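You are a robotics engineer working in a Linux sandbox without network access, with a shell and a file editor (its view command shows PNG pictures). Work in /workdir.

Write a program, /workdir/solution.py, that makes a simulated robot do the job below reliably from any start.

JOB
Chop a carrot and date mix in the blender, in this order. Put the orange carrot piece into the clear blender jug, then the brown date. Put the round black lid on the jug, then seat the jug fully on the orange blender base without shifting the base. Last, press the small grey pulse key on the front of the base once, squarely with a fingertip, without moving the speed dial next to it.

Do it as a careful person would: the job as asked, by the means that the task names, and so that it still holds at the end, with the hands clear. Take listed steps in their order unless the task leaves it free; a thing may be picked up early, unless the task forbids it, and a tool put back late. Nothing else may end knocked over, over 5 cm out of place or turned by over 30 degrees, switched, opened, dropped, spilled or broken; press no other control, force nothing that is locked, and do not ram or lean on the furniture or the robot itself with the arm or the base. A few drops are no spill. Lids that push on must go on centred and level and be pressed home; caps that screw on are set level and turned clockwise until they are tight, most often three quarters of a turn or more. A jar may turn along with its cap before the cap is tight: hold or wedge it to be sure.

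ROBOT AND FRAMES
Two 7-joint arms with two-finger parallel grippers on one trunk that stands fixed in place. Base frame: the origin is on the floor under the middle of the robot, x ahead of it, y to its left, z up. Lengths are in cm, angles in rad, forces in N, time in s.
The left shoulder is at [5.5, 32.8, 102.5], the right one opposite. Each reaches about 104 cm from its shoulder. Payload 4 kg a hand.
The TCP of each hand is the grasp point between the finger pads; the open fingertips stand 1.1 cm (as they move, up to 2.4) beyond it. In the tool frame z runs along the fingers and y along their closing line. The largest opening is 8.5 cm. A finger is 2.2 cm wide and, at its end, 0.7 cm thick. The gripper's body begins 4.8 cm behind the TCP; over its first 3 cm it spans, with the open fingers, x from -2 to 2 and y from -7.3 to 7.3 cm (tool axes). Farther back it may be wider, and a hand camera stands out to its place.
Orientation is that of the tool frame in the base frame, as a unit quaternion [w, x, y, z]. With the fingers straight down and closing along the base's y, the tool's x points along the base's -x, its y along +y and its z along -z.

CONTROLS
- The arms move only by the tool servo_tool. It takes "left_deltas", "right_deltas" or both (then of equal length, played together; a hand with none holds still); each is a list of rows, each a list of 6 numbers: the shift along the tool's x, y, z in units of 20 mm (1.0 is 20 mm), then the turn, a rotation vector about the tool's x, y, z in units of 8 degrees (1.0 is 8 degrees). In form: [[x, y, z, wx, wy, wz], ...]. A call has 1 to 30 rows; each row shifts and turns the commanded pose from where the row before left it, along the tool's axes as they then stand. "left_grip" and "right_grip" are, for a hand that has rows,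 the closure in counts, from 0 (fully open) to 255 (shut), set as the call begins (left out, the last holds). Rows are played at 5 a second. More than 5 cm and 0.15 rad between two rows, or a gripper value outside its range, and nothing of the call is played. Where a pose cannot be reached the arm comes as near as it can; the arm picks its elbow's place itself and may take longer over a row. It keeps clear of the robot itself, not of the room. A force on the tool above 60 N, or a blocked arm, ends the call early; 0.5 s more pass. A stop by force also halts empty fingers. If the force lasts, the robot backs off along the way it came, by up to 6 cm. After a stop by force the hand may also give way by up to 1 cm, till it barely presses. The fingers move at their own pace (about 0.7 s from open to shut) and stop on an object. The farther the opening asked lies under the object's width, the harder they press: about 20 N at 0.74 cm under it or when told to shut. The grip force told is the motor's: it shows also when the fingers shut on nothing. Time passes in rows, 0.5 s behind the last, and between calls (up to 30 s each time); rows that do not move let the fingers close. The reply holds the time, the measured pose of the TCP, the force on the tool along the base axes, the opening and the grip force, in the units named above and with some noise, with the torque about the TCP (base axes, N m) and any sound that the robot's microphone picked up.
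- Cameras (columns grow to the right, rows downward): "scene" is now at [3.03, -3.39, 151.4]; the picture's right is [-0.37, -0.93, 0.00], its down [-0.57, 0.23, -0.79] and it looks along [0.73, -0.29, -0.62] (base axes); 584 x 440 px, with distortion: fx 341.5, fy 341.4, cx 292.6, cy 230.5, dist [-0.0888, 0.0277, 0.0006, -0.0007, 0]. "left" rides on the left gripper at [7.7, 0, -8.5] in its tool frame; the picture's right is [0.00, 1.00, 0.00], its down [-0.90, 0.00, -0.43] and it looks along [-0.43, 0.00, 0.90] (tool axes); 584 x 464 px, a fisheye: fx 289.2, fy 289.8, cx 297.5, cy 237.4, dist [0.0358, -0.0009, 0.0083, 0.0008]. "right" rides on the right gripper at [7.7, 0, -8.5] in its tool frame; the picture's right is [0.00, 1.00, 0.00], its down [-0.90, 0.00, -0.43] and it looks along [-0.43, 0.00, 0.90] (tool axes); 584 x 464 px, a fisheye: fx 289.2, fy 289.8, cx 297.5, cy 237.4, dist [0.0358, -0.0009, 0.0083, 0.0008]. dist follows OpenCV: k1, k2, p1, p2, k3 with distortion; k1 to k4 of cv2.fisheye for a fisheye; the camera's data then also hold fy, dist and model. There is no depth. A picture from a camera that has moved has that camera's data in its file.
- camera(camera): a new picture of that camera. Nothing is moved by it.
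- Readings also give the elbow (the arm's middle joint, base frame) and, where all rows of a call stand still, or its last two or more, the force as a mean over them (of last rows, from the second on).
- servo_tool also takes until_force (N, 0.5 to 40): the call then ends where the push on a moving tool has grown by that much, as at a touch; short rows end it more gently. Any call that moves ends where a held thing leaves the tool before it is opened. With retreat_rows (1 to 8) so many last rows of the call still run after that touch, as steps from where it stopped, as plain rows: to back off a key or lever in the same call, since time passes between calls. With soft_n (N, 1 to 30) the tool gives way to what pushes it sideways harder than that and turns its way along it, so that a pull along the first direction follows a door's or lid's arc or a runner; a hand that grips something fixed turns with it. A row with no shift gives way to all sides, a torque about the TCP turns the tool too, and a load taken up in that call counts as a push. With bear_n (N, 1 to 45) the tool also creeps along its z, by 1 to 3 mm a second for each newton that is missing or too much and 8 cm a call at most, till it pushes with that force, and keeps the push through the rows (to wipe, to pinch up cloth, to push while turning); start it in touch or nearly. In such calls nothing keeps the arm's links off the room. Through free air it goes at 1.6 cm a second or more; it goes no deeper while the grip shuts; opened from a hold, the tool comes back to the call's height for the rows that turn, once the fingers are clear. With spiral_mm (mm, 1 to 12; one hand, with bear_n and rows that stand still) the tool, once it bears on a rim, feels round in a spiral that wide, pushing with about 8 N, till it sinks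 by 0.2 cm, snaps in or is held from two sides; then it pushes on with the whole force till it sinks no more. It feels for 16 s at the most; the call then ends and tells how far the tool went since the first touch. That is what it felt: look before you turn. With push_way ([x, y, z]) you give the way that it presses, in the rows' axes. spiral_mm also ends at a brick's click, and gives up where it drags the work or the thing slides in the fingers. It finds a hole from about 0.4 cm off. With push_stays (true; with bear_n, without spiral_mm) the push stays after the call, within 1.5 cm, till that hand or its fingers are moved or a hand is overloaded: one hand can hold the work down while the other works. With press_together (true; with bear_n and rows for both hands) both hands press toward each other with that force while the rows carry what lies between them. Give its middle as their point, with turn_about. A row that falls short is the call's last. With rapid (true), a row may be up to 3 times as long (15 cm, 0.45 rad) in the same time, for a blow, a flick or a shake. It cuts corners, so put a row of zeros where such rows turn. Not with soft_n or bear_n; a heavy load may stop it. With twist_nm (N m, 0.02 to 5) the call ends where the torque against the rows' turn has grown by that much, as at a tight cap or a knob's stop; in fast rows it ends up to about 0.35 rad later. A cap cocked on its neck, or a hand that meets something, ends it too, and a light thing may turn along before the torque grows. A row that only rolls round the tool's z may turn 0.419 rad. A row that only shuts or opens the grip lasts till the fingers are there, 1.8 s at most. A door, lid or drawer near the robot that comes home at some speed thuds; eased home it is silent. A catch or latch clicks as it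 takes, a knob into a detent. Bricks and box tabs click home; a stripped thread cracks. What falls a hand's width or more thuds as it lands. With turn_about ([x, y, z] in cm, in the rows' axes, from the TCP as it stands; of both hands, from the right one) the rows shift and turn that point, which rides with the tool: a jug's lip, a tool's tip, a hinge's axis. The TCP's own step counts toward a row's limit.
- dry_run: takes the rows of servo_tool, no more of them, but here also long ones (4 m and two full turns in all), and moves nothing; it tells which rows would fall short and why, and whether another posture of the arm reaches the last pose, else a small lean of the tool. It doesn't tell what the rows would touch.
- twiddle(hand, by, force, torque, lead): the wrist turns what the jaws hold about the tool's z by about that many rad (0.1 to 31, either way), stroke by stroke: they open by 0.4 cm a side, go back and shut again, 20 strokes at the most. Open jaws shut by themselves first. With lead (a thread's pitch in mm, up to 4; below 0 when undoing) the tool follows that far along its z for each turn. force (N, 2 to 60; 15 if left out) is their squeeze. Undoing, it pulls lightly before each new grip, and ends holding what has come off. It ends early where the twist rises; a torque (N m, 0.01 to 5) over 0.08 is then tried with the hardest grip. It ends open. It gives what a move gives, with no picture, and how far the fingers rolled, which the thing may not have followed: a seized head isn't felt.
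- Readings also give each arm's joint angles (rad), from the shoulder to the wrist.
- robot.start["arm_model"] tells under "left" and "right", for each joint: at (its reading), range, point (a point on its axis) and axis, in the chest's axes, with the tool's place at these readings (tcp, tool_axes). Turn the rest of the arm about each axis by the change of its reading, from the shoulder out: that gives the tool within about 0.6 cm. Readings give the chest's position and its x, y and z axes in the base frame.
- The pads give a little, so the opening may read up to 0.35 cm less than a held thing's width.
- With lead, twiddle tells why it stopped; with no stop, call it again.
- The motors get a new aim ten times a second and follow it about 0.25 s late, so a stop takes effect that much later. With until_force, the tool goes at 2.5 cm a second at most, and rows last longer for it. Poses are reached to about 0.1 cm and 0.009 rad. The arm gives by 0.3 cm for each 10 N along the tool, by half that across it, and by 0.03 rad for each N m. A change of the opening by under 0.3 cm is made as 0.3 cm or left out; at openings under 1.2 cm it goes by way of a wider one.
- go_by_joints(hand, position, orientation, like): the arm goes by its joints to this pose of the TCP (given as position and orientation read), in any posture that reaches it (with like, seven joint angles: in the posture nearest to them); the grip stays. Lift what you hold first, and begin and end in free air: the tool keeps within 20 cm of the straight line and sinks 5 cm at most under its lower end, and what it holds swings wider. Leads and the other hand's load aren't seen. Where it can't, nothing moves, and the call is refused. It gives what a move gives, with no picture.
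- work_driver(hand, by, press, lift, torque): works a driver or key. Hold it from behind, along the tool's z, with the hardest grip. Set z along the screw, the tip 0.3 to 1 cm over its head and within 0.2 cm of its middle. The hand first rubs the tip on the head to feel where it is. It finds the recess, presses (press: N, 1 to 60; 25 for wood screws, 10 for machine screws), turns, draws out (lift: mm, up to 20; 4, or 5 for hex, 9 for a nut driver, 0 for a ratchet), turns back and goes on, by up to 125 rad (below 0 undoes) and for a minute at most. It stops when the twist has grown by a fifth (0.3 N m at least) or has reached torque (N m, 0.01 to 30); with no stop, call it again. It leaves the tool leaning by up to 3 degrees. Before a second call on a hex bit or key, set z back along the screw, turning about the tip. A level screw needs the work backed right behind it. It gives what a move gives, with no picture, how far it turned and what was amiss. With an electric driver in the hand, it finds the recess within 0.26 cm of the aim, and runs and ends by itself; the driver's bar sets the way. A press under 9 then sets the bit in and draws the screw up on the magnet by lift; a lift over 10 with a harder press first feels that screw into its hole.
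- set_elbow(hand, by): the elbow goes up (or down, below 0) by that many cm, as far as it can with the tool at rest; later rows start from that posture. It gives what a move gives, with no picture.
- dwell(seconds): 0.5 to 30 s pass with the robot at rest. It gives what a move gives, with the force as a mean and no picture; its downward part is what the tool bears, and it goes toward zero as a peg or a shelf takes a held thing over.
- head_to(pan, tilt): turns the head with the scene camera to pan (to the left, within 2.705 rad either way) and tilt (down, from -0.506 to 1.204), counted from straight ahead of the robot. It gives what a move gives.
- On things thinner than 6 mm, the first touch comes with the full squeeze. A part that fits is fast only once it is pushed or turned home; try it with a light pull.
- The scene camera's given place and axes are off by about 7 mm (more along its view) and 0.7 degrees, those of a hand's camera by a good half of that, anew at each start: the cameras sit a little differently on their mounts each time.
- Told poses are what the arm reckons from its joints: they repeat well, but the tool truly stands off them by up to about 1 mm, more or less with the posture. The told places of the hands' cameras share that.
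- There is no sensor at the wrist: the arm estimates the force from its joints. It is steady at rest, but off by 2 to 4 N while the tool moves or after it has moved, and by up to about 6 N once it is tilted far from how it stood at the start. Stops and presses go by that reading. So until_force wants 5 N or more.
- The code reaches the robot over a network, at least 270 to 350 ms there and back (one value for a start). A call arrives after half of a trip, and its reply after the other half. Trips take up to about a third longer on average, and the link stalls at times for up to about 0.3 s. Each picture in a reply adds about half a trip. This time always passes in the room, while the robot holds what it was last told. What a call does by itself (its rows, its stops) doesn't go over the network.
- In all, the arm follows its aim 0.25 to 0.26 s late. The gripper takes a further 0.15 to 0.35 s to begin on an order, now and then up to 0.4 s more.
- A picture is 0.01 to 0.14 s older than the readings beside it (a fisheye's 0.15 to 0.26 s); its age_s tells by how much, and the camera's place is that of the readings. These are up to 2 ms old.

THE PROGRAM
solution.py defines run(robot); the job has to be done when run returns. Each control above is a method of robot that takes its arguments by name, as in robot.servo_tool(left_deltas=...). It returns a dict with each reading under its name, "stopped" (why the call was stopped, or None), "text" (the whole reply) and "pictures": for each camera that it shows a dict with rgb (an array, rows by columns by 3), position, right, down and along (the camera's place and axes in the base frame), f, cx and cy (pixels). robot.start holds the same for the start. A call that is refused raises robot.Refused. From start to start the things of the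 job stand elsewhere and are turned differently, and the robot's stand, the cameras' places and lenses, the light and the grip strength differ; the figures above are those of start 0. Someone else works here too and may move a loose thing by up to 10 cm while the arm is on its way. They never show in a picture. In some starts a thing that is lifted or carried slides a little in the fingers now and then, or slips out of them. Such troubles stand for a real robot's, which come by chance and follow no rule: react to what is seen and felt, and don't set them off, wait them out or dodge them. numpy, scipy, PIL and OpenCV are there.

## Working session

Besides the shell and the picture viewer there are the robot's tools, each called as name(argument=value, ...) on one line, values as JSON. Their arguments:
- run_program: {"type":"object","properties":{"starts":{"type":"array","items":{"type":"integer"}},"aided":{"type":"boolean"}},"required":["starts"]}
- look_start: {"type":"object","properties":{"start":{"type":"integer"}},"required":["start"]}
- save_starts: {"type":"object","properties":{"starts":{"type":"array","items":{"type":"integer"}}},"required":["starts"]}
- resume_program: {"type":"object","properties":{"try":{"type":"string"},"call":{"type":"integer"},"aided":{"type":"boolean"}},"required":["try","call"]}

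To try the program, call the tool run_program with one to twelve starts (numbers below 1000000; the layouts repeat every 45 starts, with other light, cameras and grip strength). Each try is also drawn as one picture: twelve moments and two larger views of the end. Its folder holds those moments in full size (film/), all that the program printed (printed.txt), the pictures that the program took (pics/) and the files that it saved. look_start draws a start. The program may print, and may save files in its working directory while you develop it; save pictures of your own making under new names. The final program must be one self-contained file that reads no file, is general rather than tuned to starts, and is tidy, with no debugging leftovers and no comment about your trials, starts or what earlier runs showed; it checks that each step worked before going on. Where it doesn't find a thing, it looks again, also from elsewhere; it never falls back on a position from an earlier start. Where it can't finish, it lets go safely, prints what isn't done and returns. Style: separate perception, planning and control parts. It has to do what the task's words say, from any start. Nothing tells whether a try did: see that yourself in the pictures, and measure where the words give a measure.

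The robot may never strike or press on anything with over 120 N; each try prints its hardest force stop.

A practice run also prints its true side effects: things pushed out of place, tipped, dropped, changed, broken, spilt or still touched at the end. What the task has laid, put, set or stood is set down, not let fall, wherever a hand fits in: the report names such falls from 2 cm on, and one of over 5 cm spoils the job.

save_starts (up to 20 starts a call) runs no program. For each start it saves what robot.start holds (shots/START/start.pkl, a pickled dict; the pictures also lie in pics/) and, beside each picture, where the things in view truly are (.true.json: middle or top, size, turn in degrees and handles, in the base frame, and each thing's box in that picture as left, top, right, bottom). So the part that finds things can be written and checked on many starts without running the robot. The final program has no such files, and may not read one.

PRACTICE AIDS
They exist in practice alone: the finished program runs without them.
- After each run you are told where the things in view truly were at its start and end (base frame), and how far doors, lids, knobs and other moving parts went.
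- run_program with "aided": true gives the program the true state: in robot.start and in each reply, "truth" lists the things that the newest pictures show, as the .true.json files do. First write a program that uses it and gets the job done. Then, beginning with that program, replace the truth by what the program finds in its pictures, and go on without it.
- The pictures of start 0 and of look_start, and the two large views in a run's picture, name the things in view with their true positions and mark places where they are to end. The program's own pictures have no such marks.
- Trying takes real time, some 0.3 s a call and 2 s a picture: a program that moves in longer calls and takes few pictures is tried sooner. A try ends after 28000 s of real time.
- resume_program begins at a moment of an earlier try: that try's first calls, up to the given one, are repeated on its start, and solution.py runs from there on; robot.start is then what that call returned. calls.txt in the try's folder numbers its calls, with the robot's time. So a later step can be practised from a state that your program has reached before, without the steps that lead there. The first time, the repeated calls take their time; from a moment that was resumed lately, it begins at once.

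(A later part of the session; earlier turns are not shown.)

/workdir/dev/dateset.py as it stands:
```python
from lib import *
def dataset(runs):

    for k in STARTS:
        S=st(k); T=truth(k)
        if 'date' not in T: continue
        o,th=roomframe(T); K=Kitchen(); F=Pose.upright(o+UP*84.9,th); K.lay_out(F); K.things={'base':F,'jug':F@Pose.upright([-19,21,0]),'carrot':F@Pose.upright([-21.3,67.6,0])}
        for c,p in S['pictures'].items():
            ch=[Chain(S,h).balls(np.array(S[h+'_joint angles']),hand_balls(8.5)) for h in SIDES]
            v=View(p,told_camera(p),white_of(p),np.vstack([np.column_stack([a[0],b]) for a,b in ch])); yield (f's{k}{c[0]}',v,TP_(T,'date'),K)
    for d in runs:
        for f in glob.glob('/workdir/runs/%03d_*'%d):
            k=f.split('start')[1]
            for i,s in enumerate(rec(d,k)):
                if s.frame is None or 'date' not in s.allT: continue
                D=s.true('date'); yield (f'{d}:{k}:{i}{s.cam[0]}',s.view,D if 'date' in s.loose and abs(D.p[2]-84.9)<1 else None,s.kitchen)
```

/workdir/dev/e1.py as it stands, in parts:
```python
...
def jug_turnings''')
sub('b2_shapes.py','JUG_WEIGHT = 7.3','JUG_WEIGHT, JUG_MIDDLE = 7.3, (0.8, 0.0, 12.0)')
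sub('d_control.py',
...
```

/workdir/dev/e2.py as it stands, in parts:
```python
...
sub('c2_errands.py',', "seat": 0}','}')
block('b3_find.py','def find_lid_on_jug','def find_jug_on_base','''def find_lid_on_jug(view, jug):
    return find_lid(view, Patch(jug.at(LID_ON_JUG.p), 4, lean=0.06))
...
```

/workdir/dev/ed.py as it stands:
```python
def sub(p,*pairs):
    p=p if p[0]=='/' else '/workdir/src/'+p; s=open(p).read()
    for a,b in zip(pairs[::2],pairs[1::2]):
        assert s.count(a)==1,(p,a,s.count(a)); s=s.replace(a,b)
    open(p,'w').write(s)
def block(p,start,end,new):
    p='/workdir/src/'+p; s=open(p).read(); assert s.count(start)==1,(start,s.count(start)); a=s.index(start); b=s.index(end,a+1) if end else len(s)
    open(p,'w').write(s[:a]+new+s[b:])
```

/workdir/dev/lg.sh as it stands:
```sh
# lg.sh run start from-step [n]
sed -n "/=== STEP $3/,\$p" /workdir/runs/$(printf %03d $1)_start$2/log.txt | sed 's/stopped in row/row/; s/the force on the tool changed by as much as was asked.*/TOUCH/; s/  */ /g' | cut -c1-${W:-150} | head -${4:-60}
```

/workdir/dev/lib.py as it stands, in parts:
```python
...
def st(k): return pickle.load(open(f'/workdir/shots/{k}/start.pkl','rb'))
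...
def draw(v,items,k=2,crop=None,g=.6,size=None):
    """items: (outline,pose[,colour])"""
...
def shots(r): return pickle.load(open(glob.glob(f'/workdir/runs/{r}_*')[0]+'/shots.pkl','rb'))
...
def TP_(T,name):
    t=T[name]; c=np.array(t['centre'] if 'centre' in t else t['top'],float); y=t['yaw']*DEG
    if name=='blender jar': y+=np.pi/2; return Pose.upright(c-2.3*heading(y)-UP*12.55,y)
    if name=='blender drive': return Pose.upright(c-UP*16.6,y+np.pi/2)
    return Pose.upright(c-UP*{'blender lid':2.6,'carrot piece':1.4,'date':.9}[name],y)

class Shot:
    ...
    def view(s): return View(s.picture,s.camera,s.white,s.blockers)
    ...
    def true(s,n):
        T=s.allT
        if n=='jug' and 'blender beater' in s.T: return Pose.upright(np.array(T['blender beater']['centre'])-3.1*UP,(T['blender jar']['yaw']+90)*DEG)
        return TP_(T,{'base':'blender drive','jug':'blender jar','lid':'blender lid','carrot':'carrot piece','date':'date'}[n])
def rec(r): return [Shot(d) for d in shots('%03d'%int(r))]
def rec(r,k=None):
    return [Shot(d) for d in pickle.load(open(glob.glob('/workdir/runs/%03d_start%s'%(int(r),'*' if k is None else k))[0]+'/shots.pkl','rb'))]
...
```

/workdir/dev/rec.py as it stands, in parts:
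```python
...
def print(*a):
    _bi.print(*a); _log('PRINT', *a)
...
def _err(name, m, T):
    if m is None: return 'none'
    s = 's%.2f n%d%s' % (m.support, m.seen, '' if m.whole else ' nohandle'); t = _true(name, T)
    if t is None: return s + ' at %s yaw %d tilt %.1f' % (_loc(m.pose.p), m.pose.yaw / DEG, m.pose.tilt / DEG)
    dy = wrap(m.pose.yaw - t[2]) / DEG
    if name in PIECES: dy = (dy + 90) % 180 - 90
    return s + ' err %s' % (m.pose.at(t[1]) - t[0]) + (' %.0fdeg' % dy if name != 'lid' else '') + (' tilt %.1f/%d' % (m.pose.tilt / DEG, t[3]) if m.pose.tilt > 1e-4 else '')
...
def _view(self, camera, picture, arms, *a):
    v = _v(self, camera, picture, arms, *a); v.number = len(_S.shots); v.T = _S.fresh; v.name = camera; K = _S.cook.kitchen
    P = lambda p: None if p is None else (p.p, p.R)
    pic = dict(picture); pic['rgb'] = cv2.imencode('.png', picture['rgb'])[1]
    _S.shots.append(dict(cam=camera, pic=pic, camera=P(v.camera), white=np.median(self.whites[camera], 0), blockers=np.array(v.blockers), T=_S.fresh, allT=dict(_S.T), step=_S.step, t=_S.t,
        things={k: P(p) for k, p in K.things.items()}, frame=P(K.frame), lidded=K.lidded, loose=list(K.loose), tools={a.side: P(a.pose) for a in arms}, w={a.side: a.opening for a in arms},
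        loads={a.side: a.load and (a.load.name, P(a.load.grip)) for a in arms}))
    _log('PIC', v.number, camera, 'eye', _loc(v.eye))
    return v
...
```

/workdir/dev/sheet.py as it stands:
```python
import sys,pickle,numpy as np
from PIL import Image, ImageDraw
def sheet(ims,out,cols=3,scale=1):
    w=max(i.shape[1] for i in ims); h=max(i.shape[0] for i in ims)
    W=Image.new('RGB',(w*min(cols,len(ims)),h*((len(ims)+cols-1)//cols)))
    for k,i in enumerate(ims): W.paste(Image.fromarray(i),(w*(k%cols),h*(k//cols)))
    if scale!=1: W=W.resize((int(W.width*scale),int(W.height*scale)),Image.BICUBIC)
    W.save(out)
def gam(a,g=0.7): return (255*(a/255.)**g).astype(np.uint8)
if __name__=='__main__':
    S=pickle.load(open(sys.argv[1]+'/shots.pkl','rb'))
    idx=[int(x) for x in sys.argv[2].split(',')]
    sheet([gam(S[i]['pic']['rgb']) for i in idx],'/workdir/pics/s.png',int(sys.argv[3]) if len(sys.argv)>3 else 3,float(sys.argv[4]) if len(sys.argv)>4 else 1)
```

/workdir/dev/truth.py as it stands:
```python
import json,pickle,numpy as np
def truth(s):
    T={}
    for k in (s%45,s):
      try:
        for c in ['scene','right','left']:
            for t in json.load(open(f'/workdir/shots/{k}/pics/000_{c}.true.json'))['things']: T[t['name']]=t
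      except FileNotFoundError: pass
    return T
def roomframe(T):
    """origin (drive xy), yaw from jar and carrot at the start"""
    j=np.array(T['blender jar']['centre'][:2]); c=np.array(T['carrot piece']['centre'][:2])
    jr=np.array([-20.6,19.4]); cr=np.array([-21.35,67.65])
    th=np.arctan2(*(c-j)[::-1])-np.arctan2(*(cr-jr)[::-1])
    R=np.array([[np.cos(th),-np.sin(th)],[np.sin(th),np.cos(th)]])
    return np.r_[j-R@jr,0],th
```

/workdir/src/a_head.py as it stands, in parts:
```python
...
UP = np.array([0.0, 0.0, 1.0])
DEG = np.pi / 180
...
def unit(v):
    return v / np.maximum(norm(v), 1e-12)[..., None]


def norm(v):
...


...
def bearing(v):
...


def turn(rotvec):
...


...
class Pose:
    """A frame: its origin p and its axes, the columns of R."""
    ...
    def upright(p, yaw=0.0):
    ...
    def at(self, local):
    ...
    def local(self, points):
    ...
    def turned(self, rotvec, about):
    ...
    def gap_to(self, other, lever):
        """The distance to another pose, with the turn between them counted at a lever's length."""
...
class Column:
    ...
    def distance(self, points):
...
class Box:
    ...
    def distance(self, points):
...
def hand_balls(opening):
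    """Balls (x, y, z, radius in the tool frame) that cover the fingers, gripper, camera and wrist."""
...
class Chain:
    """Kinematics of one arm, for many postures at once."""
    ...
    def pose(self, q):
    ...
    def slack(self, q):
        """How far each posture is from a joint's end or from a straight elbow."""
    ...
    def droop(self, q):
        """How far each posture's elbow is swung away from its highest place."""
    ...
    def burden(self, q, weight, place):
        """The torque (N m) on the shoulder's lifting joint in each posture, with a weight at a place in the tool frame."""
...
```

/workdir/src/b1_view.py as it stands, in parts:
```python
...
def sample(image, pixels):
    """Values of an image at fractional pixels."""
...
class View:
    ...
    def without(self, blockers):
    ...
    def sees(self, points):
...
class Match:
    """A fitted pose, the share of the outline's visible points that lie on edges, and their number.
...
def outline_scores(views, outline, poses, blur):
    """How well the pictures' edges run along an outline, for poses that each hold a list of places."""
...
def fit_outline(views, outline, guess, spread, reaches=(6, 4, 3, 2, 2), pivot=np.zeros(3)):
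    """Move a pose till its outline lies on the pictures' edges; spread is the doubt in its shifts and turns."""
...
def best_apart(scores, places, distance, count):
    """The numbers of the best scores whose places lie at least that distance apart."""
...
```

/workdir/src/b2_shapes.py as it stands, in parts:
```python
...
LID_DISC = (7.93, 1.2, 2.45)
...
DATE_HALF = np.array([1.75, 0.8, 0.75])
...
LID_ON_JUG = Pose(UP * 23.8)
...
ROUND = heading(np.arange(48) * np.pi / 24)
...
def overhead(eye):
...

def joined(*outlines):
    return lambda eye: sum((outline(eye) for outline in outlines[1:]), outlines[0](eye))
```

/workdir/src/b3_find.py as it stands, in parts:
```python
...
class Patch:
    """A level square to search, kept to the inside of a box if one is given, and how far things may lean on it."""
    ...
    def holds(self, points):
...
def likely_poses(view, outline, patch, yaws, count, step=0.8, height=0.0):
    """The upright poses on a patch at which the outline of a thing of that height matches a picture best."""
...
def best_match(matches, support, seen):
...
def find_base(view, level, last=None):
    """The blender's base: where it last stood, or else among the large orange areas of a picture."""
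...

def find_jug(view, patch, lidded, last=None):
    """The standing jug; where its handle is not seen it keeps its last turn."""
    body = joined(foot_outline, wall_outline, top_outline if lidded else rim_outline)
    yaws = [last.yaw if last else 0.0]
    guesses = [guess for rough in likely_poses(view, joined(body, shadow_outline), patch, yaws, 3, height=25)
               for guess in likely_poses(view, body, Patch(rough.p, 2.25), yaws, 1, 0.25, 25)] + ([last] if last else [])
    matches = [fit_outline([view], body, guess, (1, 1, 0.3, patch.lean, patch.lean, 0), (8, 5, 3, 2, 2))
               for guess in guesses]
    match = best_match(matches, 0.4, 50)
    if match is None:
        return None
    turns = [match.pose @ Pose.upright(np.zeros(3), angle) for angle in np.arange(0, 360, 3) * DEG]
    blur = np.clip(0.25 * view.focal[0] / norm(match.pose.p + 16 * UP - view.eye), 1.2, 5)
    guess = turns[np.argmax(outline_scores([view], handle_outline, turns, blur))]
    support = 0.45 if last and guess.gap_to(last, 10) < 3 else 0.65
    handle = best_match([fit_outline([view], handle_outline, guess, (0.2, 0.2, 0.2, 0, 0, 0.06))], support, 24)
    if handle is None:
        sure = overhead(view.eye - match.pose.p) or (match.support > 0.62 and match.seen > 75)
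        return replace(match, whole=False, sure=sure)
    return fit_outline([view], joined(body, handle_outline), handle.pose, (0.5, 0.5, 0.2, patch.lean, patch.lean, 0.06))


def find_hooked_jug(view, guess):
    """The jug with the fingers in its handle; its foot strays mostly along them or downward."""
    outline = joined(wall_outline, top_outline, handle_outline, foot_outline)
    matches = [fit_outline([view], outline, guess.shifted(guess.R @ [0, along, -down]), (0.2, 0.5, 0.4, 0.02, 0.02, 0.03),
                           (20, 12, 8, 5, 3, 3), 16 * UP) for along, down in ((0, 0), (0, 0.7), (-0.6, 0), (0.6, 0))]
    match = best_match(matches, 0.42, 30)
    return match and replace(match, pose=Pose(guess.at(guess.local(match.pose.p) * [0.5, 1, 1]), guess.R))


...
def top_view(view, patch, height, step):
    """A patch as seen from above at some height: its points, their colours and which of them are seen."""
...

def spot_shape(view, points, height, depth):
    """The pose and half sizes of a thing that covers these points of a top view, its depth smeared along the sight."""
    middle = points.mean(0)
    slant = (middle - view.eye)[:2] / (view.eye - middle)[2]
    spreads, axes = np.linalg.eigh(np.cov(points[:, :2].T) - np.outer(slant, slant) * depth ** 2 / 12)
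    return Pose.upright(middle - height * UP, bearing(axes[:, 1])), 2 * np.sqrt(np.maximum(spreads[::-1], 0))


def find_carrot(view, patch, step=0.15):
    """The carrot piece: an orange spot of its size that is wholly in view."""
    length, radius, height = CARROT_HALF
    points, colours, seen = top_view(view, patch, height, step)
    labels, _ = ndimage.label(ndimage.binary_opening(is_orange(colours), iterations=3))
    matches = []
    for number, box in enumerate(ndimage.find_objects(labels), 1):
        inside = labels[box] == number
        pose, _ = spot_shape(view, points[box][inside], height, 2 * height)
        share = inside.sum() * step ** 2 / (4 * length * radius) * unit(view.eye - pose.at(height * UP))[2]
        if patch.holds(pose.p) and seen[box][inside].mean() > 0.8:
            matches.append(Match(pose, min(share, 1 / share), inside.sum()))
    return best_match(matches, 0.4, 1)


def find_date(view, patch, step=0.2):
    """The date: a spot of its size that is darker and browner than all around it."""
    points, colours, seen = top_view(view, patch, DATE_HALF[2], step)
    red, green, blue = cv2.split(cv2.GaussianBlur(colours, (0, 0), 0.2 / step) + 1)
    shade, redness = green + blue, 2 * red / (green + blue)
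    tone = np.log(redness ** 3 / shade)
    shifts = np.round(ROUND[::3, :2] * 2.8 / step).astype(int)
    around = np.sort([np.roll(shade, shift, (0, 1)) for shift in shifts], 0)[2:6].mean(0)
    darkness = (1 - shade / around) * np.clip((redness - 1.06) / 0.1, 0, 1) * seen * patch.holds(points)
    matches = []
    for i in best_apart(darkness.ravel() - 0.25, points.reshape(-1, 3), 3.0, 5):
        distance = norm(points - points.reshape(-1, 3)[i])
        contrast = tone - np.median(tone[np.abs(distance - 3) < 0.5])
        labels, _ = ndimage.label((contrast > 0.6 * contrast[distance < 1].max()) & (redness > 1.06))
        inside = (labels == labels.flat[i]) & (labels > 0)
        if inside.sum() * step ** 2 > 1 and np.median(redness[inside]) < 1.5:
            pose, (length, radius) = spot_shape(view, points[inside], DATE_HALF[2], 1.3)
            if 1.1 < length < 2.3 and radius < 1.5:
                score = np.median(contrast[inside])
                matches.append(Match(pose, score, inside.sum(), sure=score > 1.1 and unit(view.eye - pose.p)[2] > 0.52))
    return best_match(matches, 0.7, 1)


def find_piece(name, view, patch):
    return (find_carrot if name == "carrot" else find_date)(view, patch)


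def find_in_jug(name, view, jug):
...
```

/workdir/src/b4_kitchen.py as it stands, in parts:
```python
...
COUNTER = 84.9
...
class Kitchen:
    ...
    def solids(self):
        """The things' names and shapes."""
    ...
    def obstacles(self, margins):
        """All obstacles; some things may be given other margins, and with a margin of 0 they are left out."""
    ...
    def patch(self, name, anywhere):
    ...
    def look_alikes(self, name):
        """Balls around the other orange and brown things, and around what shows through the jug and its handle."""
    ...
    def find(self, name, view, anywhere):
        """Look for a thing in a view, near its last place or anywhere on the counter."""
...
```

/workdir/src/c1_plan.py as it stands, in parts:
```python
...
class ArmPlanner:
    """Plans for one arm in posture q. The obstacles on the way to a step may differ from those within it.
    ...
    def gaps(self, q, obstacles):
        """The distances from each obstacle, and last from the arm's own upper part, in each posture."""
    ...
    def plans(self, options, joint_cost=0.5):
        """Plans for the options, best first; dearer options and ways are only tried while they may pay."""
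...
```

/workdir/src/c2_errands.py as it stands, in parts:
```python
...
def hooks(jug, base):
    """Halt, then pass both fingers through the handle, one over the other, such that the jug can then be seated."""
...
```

View /workdir/dev/v.png

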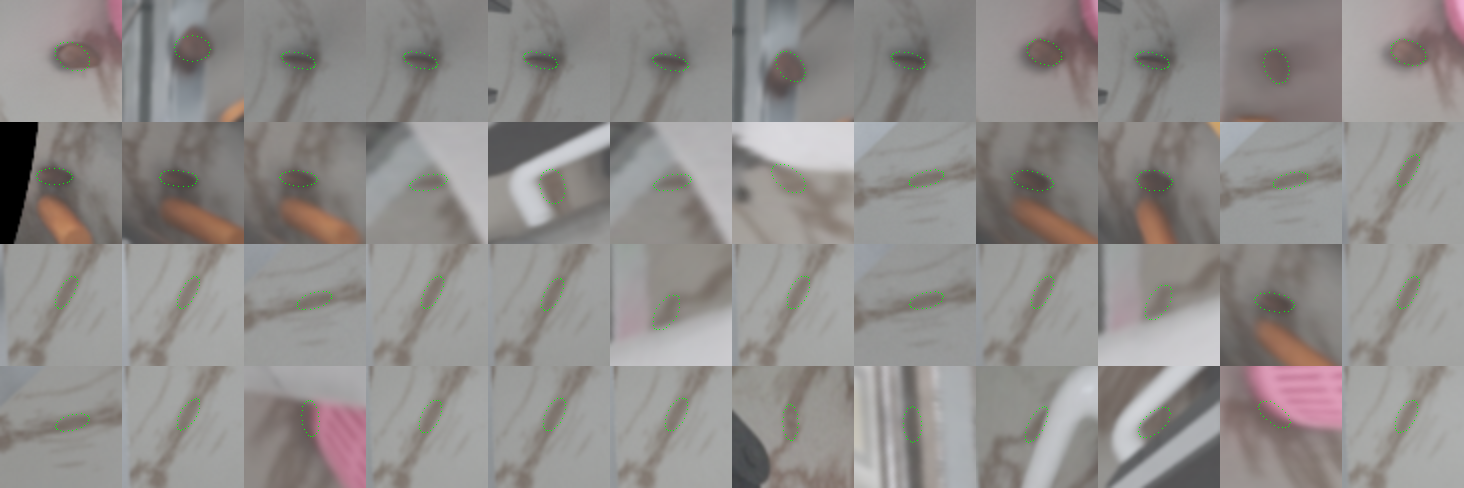

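```bash
cd /workdir/dev; cp ../src/b3_find.py b3_old.py; cat > e4.py <<'EOF'
from ed import *
block('b3_find.py','def find_date','def find_piece','''def fit_oval(tone, seed, slant, blur, step):
    """The date's outline near a seed in a top view: how well the tone drops across it, its middle, turn and points."""
    middles = seed + np.array(list(product(np.arange(-1.2, 1.3, 0.2), repeat=2))) / step
    fits = []
    for yaw, radius in product(np.arange(0, 180, 10) * DEG, (0.7, 1.0)):
        axes = turn(UP * yaw)[:2, :2] * [DATE_HALF[0], radius]
        shape = np.linalg.cholesky(axes @ axes.T + np.outer(slant, slant) / 2)
        rim, out = ROUND[::2, :2] @ shape.T / step, blur / step * unit(ROUND[::2, :2] @ np.linalg.inv(shape))
        drops = np.tanh(2 * (sample(tone, middles[:, None] + rim - out) - sample(tone, middles[:, None] + rim + out)))
        fits.append((drops.mean(1).max(), middles[np.argmax(drops.mean(1))], yaw, rim))
    return max(fits, key=lambda fit: fit[0])


def find_date(view, patch, step=0.2):
    """The date: an oval that is browner than all around it and, on the counter, darker than the stone's veins."""
    points, colours, seen = top_view(view, patch, DATE_HALF[2], step)
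    red, green, blue = cv2.split(cv2.GaussianBlur(colours, (0, 0), 0.17 / step) + 1)
    shade, redness = green + blue, 2 * red / (green + blue)
    layers = np.dstack([np.log(redness ** 3 / shade), -np.log(shade), redness])
    shifts = np.round(ROUND[::3, :2] * 2.8 / step).astype(int)
    around = np.sort([np.roll(shade, shift, (0, 1)) for shift in shifts], 0)[2:6].mean(0)
    seeds = (1 - shade / around) * np.clip((redness - 1.06) / 0.1, 0, 1) * seen * patch.holds(points)
    matches = []
    for i in best_apart(seeds.ravel() - 0.2, points.reshape(-1, 3), 2.5, 10):
        sight = points.reshape(-1, 3)[i] - view.eye
        seed, blur = np.unravel_index(i, seeds.shape)[::-1], max(0.3, norm(sight) / 200)
        sharpness, middle, yaw, rim = fit_oval(layers[..., 0].copy(), seed, sight[:2] / sight[2], blur, step)
        inside = np.median(sample(layers, middle + np.vstack([0.3 * rim, 0.65 * rim])), 0)
        contrast, darkness, _ = inside - np.median(sample(layers, middle + 3 / step * ROUND[:, :2]), 0)
        outline = sample(points, middle + rim)
        dark = darkness > 0.62 - norm(sight) / 400 or patch.centre[2] > COUNTER + 1
        if dark and contrast > 0.7 and 1.1 < inside[2] < 1.55 and view.sees(outline).mean() > 0.85:
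            matches.append(Match(Pose.upright(outline.mean(0) - DATE_HALF[2] * UP, yaw), sharpness - blur / 2.5, len(rim),
                                 sure=sharpness > 0.8 and contrast > 1.1 and unit(-sight)[2] > 0.52))
    return best_match(matches, 0.58, 1)


''')
sub('b3_find.py','''def spot_shape(view, points, height, depth):
    """The pose and half sizes of a thing that covers these points of a top view, its depth smeared along the sight."""
    middle = points.mean(0)
    slant = (middle - view.eye)[:2] / (view.eye - middle)[2]
    spreads, axes = np.linalg.eigh(np.cov(points[:, :2].T) - np.outer(slant, slant) * depth ** 2 / 12)
    return Pose.upright(middle - height * UP, bearing(axes[:, 1])), 2 * np.sqrt(np.maximum(spreads[::-1], 0))
''','''def spot_pose(view, points, height):
    """The pose of a thing that covers these points of a top view at half its depth, which is smeared along the sight."""
    middle = points.mean(0)
    slant = (middle - view.eye)[:2] / (view.eye - middle)[2]
    _, axes = np.linalg.eigh(np.cov(points[:, :2].T) - np.outer(slant, slant) * height ** 2 / 3)
    return Pose.upright(middle - height * UP, bearing(axes[:, 1]))
''','pose, _ = spot_shape(view, points[box][inside], height, 2 * height)','pose = spot_pose(view, points[box][inside], height)')
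EOF
./py e4.py; cat > t21.py <<'EOF'
from dateset import *
half=int(sys.argv[1]); out=[]
for j,(n,v,P,K) in enumerate(dataset([18,19,20,21,22,25]+list(map(int,sys.argv[2:])))):
    if j%2!=half or (n.startswith('22:6:') and P is None): continue
    w=v.without(K.look_alikes('date'))
    vis=P is not None and w.sees(P.p+.75*UP+2*ROUND).all() and all(o.distance(P.p+np.linspace(.02,1,60)[:,None]*(v.eye-P.p)+UP).min()>-1 for o in K.zones[2:]+[s for m,s in K.solids() if m!='date'])
    m=K.find('date',v,True); ok=m and P is not None and norm(m.pose.p-P.p)<1.2+(norm(v.eye-P.p)/45)**2*.8
    if m and not ok: print('FALSE',n,K.frame.local(m.pose.p)[:2].round(),'%.2f'%m.support,m.sure,'vis',vis,'dist %d'%norm(v.eye-m.pose.p))
    elif vis and not ok: print('MISS',n,'dist %d'%norm(v.eye-P.p))
    elif ok: out.append((norm(v.eye-P.p),norm(m.pose.p-P.p),m.support,m.sure))
A=np.array(out)
for lo,hi in ((0,25),(25,42),(42,70),(70,200)):
    B=A[(A[:,0]>lo)&(A[:,0]<hi)]; print(lo,len(B),'err',np.percentile(B[:,1],[50,90,100]),'sup',np.percentile(B[:,2],[0,5,50]),'sure %.2f'%B[:,3].mean())
EOF
cat > t22.py <<'EOF'
from lib import *
import re
for d in sorted(glob.glob('/workdir/runs/0[12]*/log.txt')):
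    r,k=re.search(r'(\d+)_start(\d+)',d).groups()
    L=[l for l in open(d) if 'INJUG' in l and 'date' in l]
    if L:
        S=rec(r,k)
        for l in L:
            s=S[int(l.split()[2])]
            if 'jug' not in s.things: continue
            m=find_in_jug('date',s.view,s.things['jug']); print(r,k,' '.join(l.split()[2:6]),'->',m and '%.2f %s'%(m.support,(m.pose.p-s.true('date').p)[:2]),'truly in',norm((s.true('date').p-s.things['jug'].p)[:2])<6)
        for l in open(d):
            if 'INJUG' in l and 'carrot' in l:
                s=S[int(l.split()[2])]
                if 'jug' in s.things and find_in_jug('date',s.view,s.things['jug']): print('  false in',r,k)
EOF
(./py t21.py 0 > o0.txt 2>&1 & ./py t21.py 1 > o1.txt 2>&1; wait); cat o0.txt o1.txt; ./py t22.py
```

```text
MISS s25r dist 52
0 37 err [0.18 0.51 0.68] sup [0.69 0.7  0.8 ] sure 0.92
25 11 err [0.16 0.34 0.96] sup [0.67 0.67 0.78] sure 0.82
42 36 err [0.54 1.29 2.41] sup [0.65 0.72 0.79] sure 0.92
70 50 err [0.39 1.57 2.18] sup [0.64 0.66 0.73] sure 0.64
MISS s24r dist 60
0 43 err [0.19 0.5  0.62] sup [0.65 0.71 0.78] sure 0.91
25 22 err [0.24 0.46 1.21] sup [0.66 0.67 0.78] sure 0.82
42 36 err [0.3  1.17 1.79] sup [0.68 0.68 0.76] sure 0.94
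70 40 err [0.78 2.04 2.63] sup [0.61 0.64 0.72] sure 0.38
019 0 16 date none -> None truly in False
019 2 10 date none -> None truly in True
019 26 13 date s0.25 n24 -> 0.76 [0.14 0.14] truly in True
020 0 14 date none -> None truly in True
020 0 15 date none -> None truly in True
020 0 16 date none -> None truly in True
020 1 15 date none -> None truly in True
020 1 16 date none -> None truly in True
020 1 17 date none -> None truly in True
020 2 10 date s0.81 n89 -> 0.70 [0.09 0.18] truly in True
020 26 11 date s0.94 n88 -> 0.76 [0.05 0.07] truly in True
021 1 13 date s0.86 n80 -> 0.71 [-0.19  0.13] truly in True
021 2 10 date none -> None truly in True
021 2 11 date none -> None truly in True
021 2 12 date none -> None truly in True
022 0 14 date s0.82 n75 -> 0.72 [-0.03 -0.02] truly in True
022 1 13 date s0.93 n73 -> 0.69 [0.05 0.02] truly in True
022 15 13 date s0.96 n66 -> None truly in True
022 26 11 date s0.87 n83 -> 0.72 [ 0.21 -0.04] truly in True
022 4 13 date s0.81 n57 -> 0.71 [ 0.35 -0.19] truly in True
022 6 11 date none -> None truly in True
022 6 12 date none -> None truly in True
022 6 13 date none -> None truly in True
025 0 13 date none -> None truly in True
025 0 14 date none -> None truly in True
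025 0 15 date none -> None truly in True
025 1 13 date none -> 0.64 [-0.13  0.03] truly in True
025 1 14 date s0.92 n82 -> 0.73 [-0.33  0.23] truly in True
025 15 14 date none -> 0.72 [0.24 0.44] truly in True
025 15 15 date s0.88 n67 -> 0.75 [0.04 0.44] truly in True
025 33 10 date s0.83 n73 -> 0.76 [-0.01  0.17] truly in True
025 42 12 date s1.05 n57 -> 0.70 [-0.07 -0.1 ] truly in True
025 44 10 date s1.08 n72 -> 0.80 [-0.25 -0.02] truly in True
025 6 11 date none -> None truly in True
025 6 12 date none -> None truly in True
025 6 13 date none -> None truly in True
```

```bash
cd /workdir/dev; sed -i "s/w={a.side: a.opening for a in arms},/w={a.side: a.opening for a in arms}, q={a.side: a.q for a in arms},/" rec.py; cat > t16.py <<'EOF'
from lib import *
S=rec(25,1); s=S[23]; K=s.kitchen; jug=s.things['jug']; F=s.frame
print(F.local(jug.p),(jug.yaw-F.yaw)/DEG, F.local(s.things['base'].p))
c=Chain(st(1),'right'); q=np.array([-0.94,0.5,-0.14,1.39,-0.85,0.78,1.32])
for by in (0,25,-25):
    E=hooks(jug.turned(UP*by*DEG,jug.p),s.things['base']); O=K.obstacles(E.margins)
    P=ArmPlanner(c,q,hand_balls(0),K.obstacles({}),O,E.lifts)
    for t in range(3):
      for p in P.plans(E.options)[:1]:
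        g=P.gaps(p.postures,O).min(0); print(by,'%.2f %.2f'%(p.cost,p.option.cost),p.lead and len(p.lead),[(i,round(x,2)) for i,x in enumerate(g) if x<1],'slack %.2f'%c.slack(p.postures).min(),'burden %.1f'%c.burden(p.postures,*E.lifts).max(),'droop',c.droop(p.postures[0]),p.postures[0])
EOF
./py t16.py; grep -h "grip=135" ../runs/025*/log.txt | wc -l;  grep -c "grip=135" ../runs/025*/log.txt
```

```text
[-19.09  21.52   0.19] -135.05021543679845 [ 0.    0.   -0.11]
-25 0.65 0.00 None [] slack 0.39 burden 29.8 droop [0.06] [0.77 0.82 0.11 1.99 1.19 1.66 1.81]
-25 0.65 0.00 None [] slack 0.29 burden 30.6 droop [0.05] [ 0.66  0.82 -0.04  1.98  1.23  1.75  1.77]
-25 0.66 0.00 None [] slack 0.43 burden 29.0 droop [0.17] [0.87 0.83 0.27 1.99 1.16 1.56 1.85]
12
../runs/025_start0/log.txt:2
../runs/025_start1/log.txt:8
../runs/025_start15/log.txt:0
../runs/025_start19/log.txt:0
../runs/025_start33/log.txt:0
../runs/025_start42/log.txt:2
../runs/025_start44/log.txt:0
../runs/025_start6/log.txt:0
```

```bash
cd /workdir/dev; cat > t23.py <<'EOF'
from lib import *
import re
half=int(sys.argv[1]); j=0; n=0; E=[]; W=0
for d in sorted(glob.glob('/workdir/runs/02[0-25-9]*/shots.pkl')):
    r,k=re.search(r'(\d+)_start(\d+)',d).groups()
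    if (r,k)==('022','6'): continue
    for i,s in enumerate(rec(r,k)):
        if not s.lidded or 'jug' not in s.things or 'blender jar' not in s.T or s.T['blender jar']['tilt']>3: continue
        j+=1
        if j%2!=half: continue
        v=s.view; J=TP_(s.T,'blender jar'); K=s.kitchen
        if v.sees(J.at(np.outer([1,6,12,18,24],UP))).sum()<2: continue
        m=K.find('jug',v,False); n+=1; e=J.local(v.eye); tag='%s:%s:%d%s eye r%d h%d az%d'%(r,k,i,s.cam[0],norm(e[:2]),e[2],bearing(e)/DEG)
        if m is None: print('MISS',tag); continue
        err=norm(m.pose.at([8,0,16])-J.at([8,0,16])) if m.whole else norm(m.pose.at(12*UP)-J.at(12*UP)); W+=m.whole
        if s.cam!='scene': E.append(err)
        if err>(.7 if s.cam!='scene' else 3) or not m.whole: print('    ',tag,'err %.1f s%.2f n%d'%(err,m.support,m.seen),'' if m.whole else 'nohandle')
print(n,'whole',W,np.percentile(E,[50,90,100]))
EOF
(./py t23.py 0 > o0.txt 2>&1 & ./py t23.py 1 > o1.txt 2>&1; wait); cat o0.txt o1.txt
```

```text
MISS 020:1:42r eye r51 h0 az-57
MISS 020:1:44r eye r43 h22 az-73
MISS 020:1:46r eye r52 h15 az-87
MISS 020:1:48r eye r18 h19 az-28
MISS 020:1:54r eye r52 h15 az-74
MISS 020:1:56r eye r61 h8 az-86
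MISS 020:1:58r eye r38 h8 az-26
MISS 020:1:64r eye r51 h0 az-57
MISS 020:1:70r eye r52 h0 az-55
MISS 020:1:72r eye r44 h22 az-71
MISS 020:1:74r eye r53 h15 az-84
MISS 020:1:76r eye r19 h19 az-25
MISS 020:1:82r eye r53 h15 az-72
MISS 020:1:84r eye r62 h8 az-83
MISS 021:2:26l eye r23 h28 az-43
     021:2:38l eye r29 h2 az-47 err 1.0 s0.85 n81 nohandle
MISS 022:1:25r eye r17 h15 az-20
MISS 022:15:30r eye r17 h14 az-20
MISS 022:15:34r eye r17 h14 az-21
MISS 022:26:23r eye r17 h14 az-23
     022:26:30r eye r27 h3 az-12 err 0.5 s0.88 n78 nohandle
     022:4:62r eye r27 h-4 az-59 err 0.3 s0.47 n126 nohandle
     025:0:25r eye r2 h48 az123 err 0.1 s0.43 n96 nohandle
MISS 025:0:31r eye r18 h14 az-24
     025:0:36r eye r28 h2 az-23 err 0.9 s0.85 n81 nohandle
     025:1:21r eye r4 h46 az-41 err 0.3 s0.46 n96 nohandle
MISS 025:1:23r eye r14 h35 az0
MISS 025:1:25r eye r14 h35 az0
MISS 025:1:33r eye r6 h42 az-11
MISS 025:1:35r eye r14 h35 az0
MISS 025:1:37r eye r14 h35 az0
MISS 025:1:39r eye r14 h35 az0
MISS 025:1:47r eye r6 h42 az-11
MISS 025:1:49r eye r14 h35 az0
     025:15:33r eye r21 h-4 az-24 err 0.4 s0.48 n106 nohandle
     025:33:24r eye r34 h27 az-85 err 0.8 s0.47 n186 
     025:33:26r eye r23 h-4 az-62 err 0.4 s0.50 n120 nohandle
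     025:42:30r eye r22 h3 az-10 err 0.7 s0.74 n76 nohandle
     025:6:21l eye r2 h47 az-60 err 0.2 s0.48 n96 nohandle
     025:6:30r eye r28 h2 az-15 err 0.8 s0.79 n81 nohandle
95 whole 56 [0.24 0.53 1.03]
MISS 020:1:43s eye r98 h50 az-60
MISS 020:1:45s eye r98 h50 az-60
MISS 020:1:49s eye r98 h50 az-60
MISS 020:1:53s eye r98 h50 az-60
MISS 020:1:59s eye r98 h50 az-60
MISS 020:1:61s eye r98 h50 az-60
MISS 020:1:65s eye r98 h50 az-60
MISS 020:1:67s eye r98 h50 az-60
MISS 020:1:71s eye r99 h50 az-58
MISS 020:1:73s eye r99 h50 az-58
MISS 020:1:77s eye r99 h50 az-58
MISS 020:1:81s eye r99 h50 az-58
MISS 021:2:23l eye r23 h28 az-44
     021:2:25l eye r6 h43 az-62 err 0.3 s0.47 n96 nohandle
     021:2:27l eye r15 h37 az-131 err 0.3 s0.69 n91 nohandle
     021:2:39l eye r24 h2 az-46 err 0.6 s0.83 n79 nohandle
MISS 022:1:29r eye r32 h26 az-76
MISS 022:15:23r eye r17 h14 az-19
MISS 022:15:31r eye r16 h36 az70
MISS 022:15:37r eye r14 h36 az72
MISS 022:15:41r eye r17 h14 az-21
     022:26:31r eye r22 h3 az-12 err 0.8 s0.71 n77 nohandle
     022:4:63r eye r22 h-4 az-61 err 0.3 s0.47 n117 nohandle
     025:0:37r eye r24 h2 az-22 err 0.5 s0.69 n78 nohandle
MISS 025:1:22r eye r23 h35 az56
MISS 025:1:26r eye r6 h42 az-10
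MISS 025:1:28r eye r14 h35 az0
MISS 025:1:30r eye r14 h35 az0
MISS 025:1:32r eye r14 h35 az0
MISS 025:1:40r eye r6 h43 az-11
MISS 025:1:42r eye r14 h35 az0
MISS 025:1:44r eye r14 h35 az0
MISS 025:1:46r eye r14 h35 az0
     025:15:23l eye r1 h46 az-70 err 0.3 s0.51 n96 nohandle
MISS 025:15:27l eye r17 h14 az-22
     025:33:16r eye r2 h47 az120 err 0.3 s0.46 n96 nohandle
MISS 025:33:20r eye r17 h14 az-24
     025:42:18r eye r2 h47 az124 err 0.0 s0.46 n96 nohandle
MISS 025:42:24r eye r17 h15 az-23
     025:42:29r eye r27 h3 az-10 err 0.6 s0.81 n78 nohandle
     025:44:16r eye r2 h46 az111 err 0.2 s0.45 n96 nohandle
MISS 025:44:20r eye r17 h14 az-21
     025:6:31r eye r24 h2 az-14 err 0.7 s0.56 n78 nohandle
100 whole 57 [0.23 0.47 0.82]
```

```bash
cd /workdir/dev; cat > e5.py <<'EOF'
from ed import *
sub('b2_shapes.py','''def joined(*outlines):''','''def below_lid(outline, eye):
    """An outline of the jug without what its lid hides."""
    edges, level = outline(eye), LID_ON_JUG.p[2] + LID_DISC[1]
    sight = eye - edges.points
    crossing = edges.points + sight * ((level - edges.points[..., 2]) / np.maximum(sight[..., 2], 0.1))[..., None]
    return replace(edges, shown=edges.shown & ((eye[..., 2] < level) | (norm(crossing[..., :2]) > LID_DISC[0])))


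def joined(*outlines):''')
block('b3_find.py','def find_jug(','def find_hooked_jug','''def find_jug(view, patch, lidded, last=None):
    """The standing jug; where its handle is not seen it keeps its last turn."""
    body, handle = joined(foot_outline, wall_outline, rim_outline), handle_outline
    coarse, yaws = joined(body, shadow_outline), [last.yaw if last else 0.0]
    if lidded:
        body = coarse = joined(partial(below_lid, joined(foot_outline, wall_outline)), top_outline)
        handle = partial(below_lid, handle_outline)
    guesses = [guess for rough in likely_poses(view, coarse, patch, yaws, 3, height=25)
               for guess in likely_poses(view, body, Patch(rough.p, 2.25), yaws, 1, 0.25, 25)] + ([last] if last else [])
    matches = [fit_outline([view], body, guess, (1, 1, 0.3, patch.lean, patch.lean, 0), (8, 5, 3, 2, 2))
               for guess in guesses]
    match = best_match(matches, 0.4, 50) or best_match(matches, 0.7, 35)
    if match is None:
        return None
    turns = [match.pose @ Pose.upright(np.zeros(3), angle) for angle in np.arange(0, 360, 3) * DEG]
    blur = np.clip(0.25 * view.focal[0] / norm(match.pose.p + 16 * UP - view.eye), 1.2, 5)
    guess = turns[np.argmax(outline_scores([view], handle, turns, blur))]
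    support = 0.45 if last and guess.gap_to(last, 10) < 3 else 0.65
    turned = best_match([fit_outline([view], handle, guess, (0.2, 0.2, 0.2, 0, 0, 0.06))], support, 24)
    if turned is None:
        sure = overhead(view.eye - match.pose.p) or (match.support > 0.62 and match.seen > 75)
        return replace(match, whole=False, sure=sure)
    return fit_outline([view], joined(body, handle), turned.pose, (0.5, 0.5, 0.2, patch.lean, patch.lean, 0.06))


''')
EOF
./py e5.py; sed -i "s/if (r,k)==('022','6'): continue/if (r,k) in (('022','6'),('020','1')): continue/" t23.py; (./py t23.py 0 > o0.txt 2>&1 & ./py t23.py 1 > o1.txt 2>&1; wait); cat o0.txt o1.txt | grep -v "r1[78] h1[45]"; W=150 sh lg.sh 25 44 seat_jug 80 | tail -50 | head -32
```

```text
MISS 021:2:23l eye r23 h28 az-44
     021:2:25l eye r6 h43 az-62 err 0.3 s0.94 n48 nohandle
     021:2:27l eye r15 h37 az-131 err 0.3 s0.71 n89 nohandle
     021:2:39l eye r24 h2 az-46 err 0.6 s0.83 n79 nohandle
MISS 022:1:29r eye r32 h26 az-76
MISS 022:15:31r eye r16 h36 az70
MISS 022:15:37r eye r14 h36 az72
     022:26:31r eye r22 h3 az-12 err 0.8 s0.71 n77 nohandle
     022:4:63r eye r22 h-4 az-61 err 0.3 s0.47 n117 nohandle
     025:0:37r eye r24 h2 az-22 err 0.5 s0.69 n78 nohandle
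MISS 025:1:22r eye r23 h35 az56
     025:1:26r eye r6 h42 az-10 err 0.3 s0.71 n48 nohandle
MISS 025:1:28r eye r14 h35 az0
MISS 025:1:30r eye r14 h35 az0
MISS 025:1:32r eye r14 h35 az0
     025:1:40r eye r6 h43 az-11 err 0.3 s0.75 n48 nohandle
MISS 025:1:42r eye r14 h35 az0
MISS 025:1:44r eye r14 h35 az0
MISS 025:1:46r eye r14 h35 az0
     025:15:23l eye r1 h46 az-70 err 0.3 s0.93 n48 nohandle
     025:33:16r eye r2 h47 az120 err 0.3 s0.84 n48 nohandle
     025:42:18r eye r2 h47 az124 err 0.0 s0.85 n48 nohandle
     025:42:29r eye r27 h3 az-10 err 0.6 s0.81 n78 nohandle
     025:44:16r eye r2 h46 az111 err 0.2 s0.81 n48 nohandle
     025:6:31r eye r24 h2 az-14 err 0.7 s0.56 n78 nohandle
86 whole 55 [0.26 0.49 0.82]
MISS 021:2:26l eye r23 h28 az-43
     021:2:38l eye r29 h2 az-47 err 1.0 s0.85 n81 nohandle
     022:26:30r eye r27 h3 az-12 err 0.5 s0.88 n78 nohandle
     022:4:62r eye r27 h-4 az-59 err 0.3 s0.47 n126 nohandle
     025:0:25r eye r2 h48 az123 err 0.1 s0.80 n48 nohandle
     025:0:36r eye r28 h2 az-23 err 0.9 s0.85 n81 nohandle
     025:1:21r eye r4 h46 az-41 err 0.3 s0.88 n48 nohandle
MISS 025:1:23r eye r14 h35 az0
MISS 025:1:25r eye r14 h35 az0
     025:1:33r eye r6 h42 az-11 err 0.3 s0.73 n48 nohandle
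MISS 025:1:35r eye r14 h35 az0
MISS 025:1:37r eye r14 h35 az0
MISS 025:1:39r eye r14 h35 az0
     025:1:47r eye r6 h42 az-11 err 0.3 s0.73 n48 nohandle
MISS 025:1:49r eye r14 h35 az0
     025:15:33r eye r21 h-4 az-24 err 0.4 s0.48 n106 nohandle
     025:33:24r eye r34 h27 az-85 err 0.8 s0.47 n186 
     025:33:26r eye r23 h-4 az-62 err 0.4 s0.50 n120 nohandle
     025:42:30r eye r22 h3 az-10 err 0.7 s0.74 n76 nohandle
     025:6:21l eye r2 h47 az-60 err 0.2 s0.92 n48 nohandle
     025:6:30r eye r28 h2 az-15 err 0.8 s0.79 n81 nohandle
80 whole 55 [0.23 0.53 1.03]
 179 R servo 14 [-24.1 14.5 36.9] F [-1.2 4.1 -6.4] T [-0.41 0.11 -0.18] w 8.51
 180 R servo 2 [-24. 14.7 37.1] F [ 1.1 1. -8.2] T [-0.6 -0.12 0. ] w 8.51
 185 R servo 22 [-5. -6.2 37. ] F [-0.9 1.7 -6.5] T [-0.48 0.2 0. ] w 8.51
 185 PIC 23 right eye [-16. -6.5 35.5]
 185 HELD 23 find_hooked_jug s0.72 n78 err [-0.24 -0.01 -0.1 ] -1deg tilt 0.3/1
 188 R servo 5 [-4.5 -6.2 35.1] F [ 2.2 1.8 -5.4] T [-0.36 0.2 -0.37] w 8.51
 192 R servo 16 force=12.0 [-4.5 -6.1 33.3] F [ 0.8 1.8 -5.3] T [-0.33 0.23 -0.14] w 8.51
 194 R servo 9 force=12.0 [-4.6 -6.1 32.6] F [ 1.3 2.9 -3.2] T [-0.22 0.26 -0.18] w 8.51
 196 R servo 6 force=12.0 [-4.6 -6.2 32.4] F [-0.8 1.8 2.3] T [ 0.02 0.16 -0.23] w 8.51
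 199 R servo 7 [-5.1 -6.4 32.2] F [1.7 2.8 1.9] w 8.48
 201 R servo 7 _grip=75 [-5.2 -6.5 32.1] F [1.6 3. 0.4] w 6.01
 203 R servo 4 [-6.1 -5.6 32.2] F [0.7 1.1 0.9] w 6.01
 206 R servo 7 _grip=210 [-6.1 -5.6 32.1] F [0.8 1.2 1.4] w 1.49
 208 R servo 5 [-10.2 -1.9 32. ] F [0.8 3. 1.3] w 1.49
 208 plan R cost 0.18 (0.05) lead 1 route None yaw -33 pitch 46 [0.08 0.3 0.21 1.04 0.26 1.11 2.69]
 212 R servo 15 [-18.9 12.2 42.8] F [-1.8 -0.8 -0.9] w 1.49
 215 R servo 7 _grip=0 [-18.9 12.2 42.8] F [-0.4 1.4 -0.2] w 8.51
 215 PIC 24 right eye [-28.2 18.2 43.2]
 215 SITS False [ 2.17 -1.24 -0.2 ] tilt 0.6 [('blender lid', [86.9, -56.7, 127.8], 0), ('blender drive', [87.0, -57.0, 101.5], None)]
 215 plan R cost 0.12 (0.01) lead 1 route None yaw -3 pitch 41 [-0.45 0.3 0.23 1.07 -0.61 1.1 0.73]
 222 R servo 25 [-21.6 1. 43.9] F [-1.9 2.3 -0.5] w 8.51
 222 PIC 25 right eye [-22.7 1.1 55. ]
 222 SITS True [-0.39 0.08 0.32] tilt 0.6 [('blender lid', [86.9, -56.7, 127.8], 0), ('blender jar mouth', [86.8, -56.8, 126.5], None), ('blender driv
 222 === STEP pulse
 227 R servo 7 _grip=255 [-21.6 1. 43.9] F [-1.4 2.2 -0.5] w 0.0
 227 plan R cost 1.42 (1.22) lead 3 route None yaw -12 pitch 4 [-0.56 0.86 0.12 2.08 -2.65 1.34 1.39]
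 234 R servo 28 [-20.4 -3.4 11.7] F [-0.8 1. 0.5] w 0.0
 234 PIC 26 right eye [-30. -9. 12.4]
 234 see 26 r base s0.88 n72 err [ 0.06 0.23 -0.04] 0deg
 234 see 26 r jug s0.55 n183 err [ 0.25 0.21 -0.04] -1deg tilt 0.5/0
 238 R servo 11 [-15.7 -3.4 11.7] F [-2.2 3.3 1. ] w 0.0
 238 PIC 27 right eye [-25.2 -9.1 12.4]
```

```bash
cd /workdir/dev; cat > t16.py <<'EOF'
from lib import *
ims=[]
body=joined(partial(below_lid, joined(foot_outline, wall_outline)), top_outline)
for r,k,i in ((25,1,23),(22,1,29),(21,2,23),(25,44,24),(25,44,25),(25,33,24)):
    s=rec(r,k)[i]; v=s.view; J=TP_(s.T,'blender jar')
    print(r,k,i)
    for nm,o in (('body',body),('top',top_outline),('foot',partial(below_lid,foot_outline)),('wall',partial(below_lid,wall_outline)),('handle',partial(below_lid,handle_outline))):
        m=fit_outline([v],o,J,(.2,.2,.2,0,0,0.01)); print('   ',nm,'%.2f'%m.support,m.seen,end='')
    B=s.true('base'); m=find_base(v,84.9,s.things['base']); print('\n  base',m and (round(m.support,2),m.seen,m.pose.p-B.p))
    ims.append(draw(v,[(joined(body,handle_outline),J)]+([(base_outline,m.pose,(255,0,0))] if m else []),k=1))
cv2.imwrite('/workdir/dev/v.png',np.vstack([np.hstack(ims[:3]),np.hstack(ims[3:])])[...,::-1])
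EOF
./py t16.py
```

```text
25 1 23
    body 0.35 94    top 0.72 24    foot 0.27 48    wall 0.60 22    handle 0.58 24
  base (np.float64(0.89), np.int64(131), array([-0.1, -0. , -0.1]))
22 1 29
    body 0.38 138    top 0.49 48    foot 0.26 66    wall 0.42 24    handle 0.92 48
  base (np.float64(0.53), np.int64(170), array([-0.18,  0.08,  0.01]))
21 2 23
    body 0.38 66    top 0.67 24    foot 0.22 24    wall 0.51 18    handle 0.36 48
  base (np.float64(0.92), np.int64(143), array([ 0.2 , -0.54, -0.07]))
25 44 24
    body 0.41 138    top 0.58 48    foot 0.37 66    wall 0.24 24    handle 0.60 48
  base (np.float64(0.69), np.int64(170), array([-0.02, -0.1 , -0.13]))
25 44 25
    body 0.47 129    top 0.91 46    foot 0.28 59    wall 0.68 24    handle 1.00 48
  base (np.float64(0.56), np.int64(159), array([-0.  , -0.06, -0.46]))
25 33 24
    body 0.41 138    top 0.51 48    foot 0.44 66    wall 0.20 24    handle 0.81 48
  base (np.float64(0.69), np.int64(167), array([ 0.01,  0.08, -0.04]))
```

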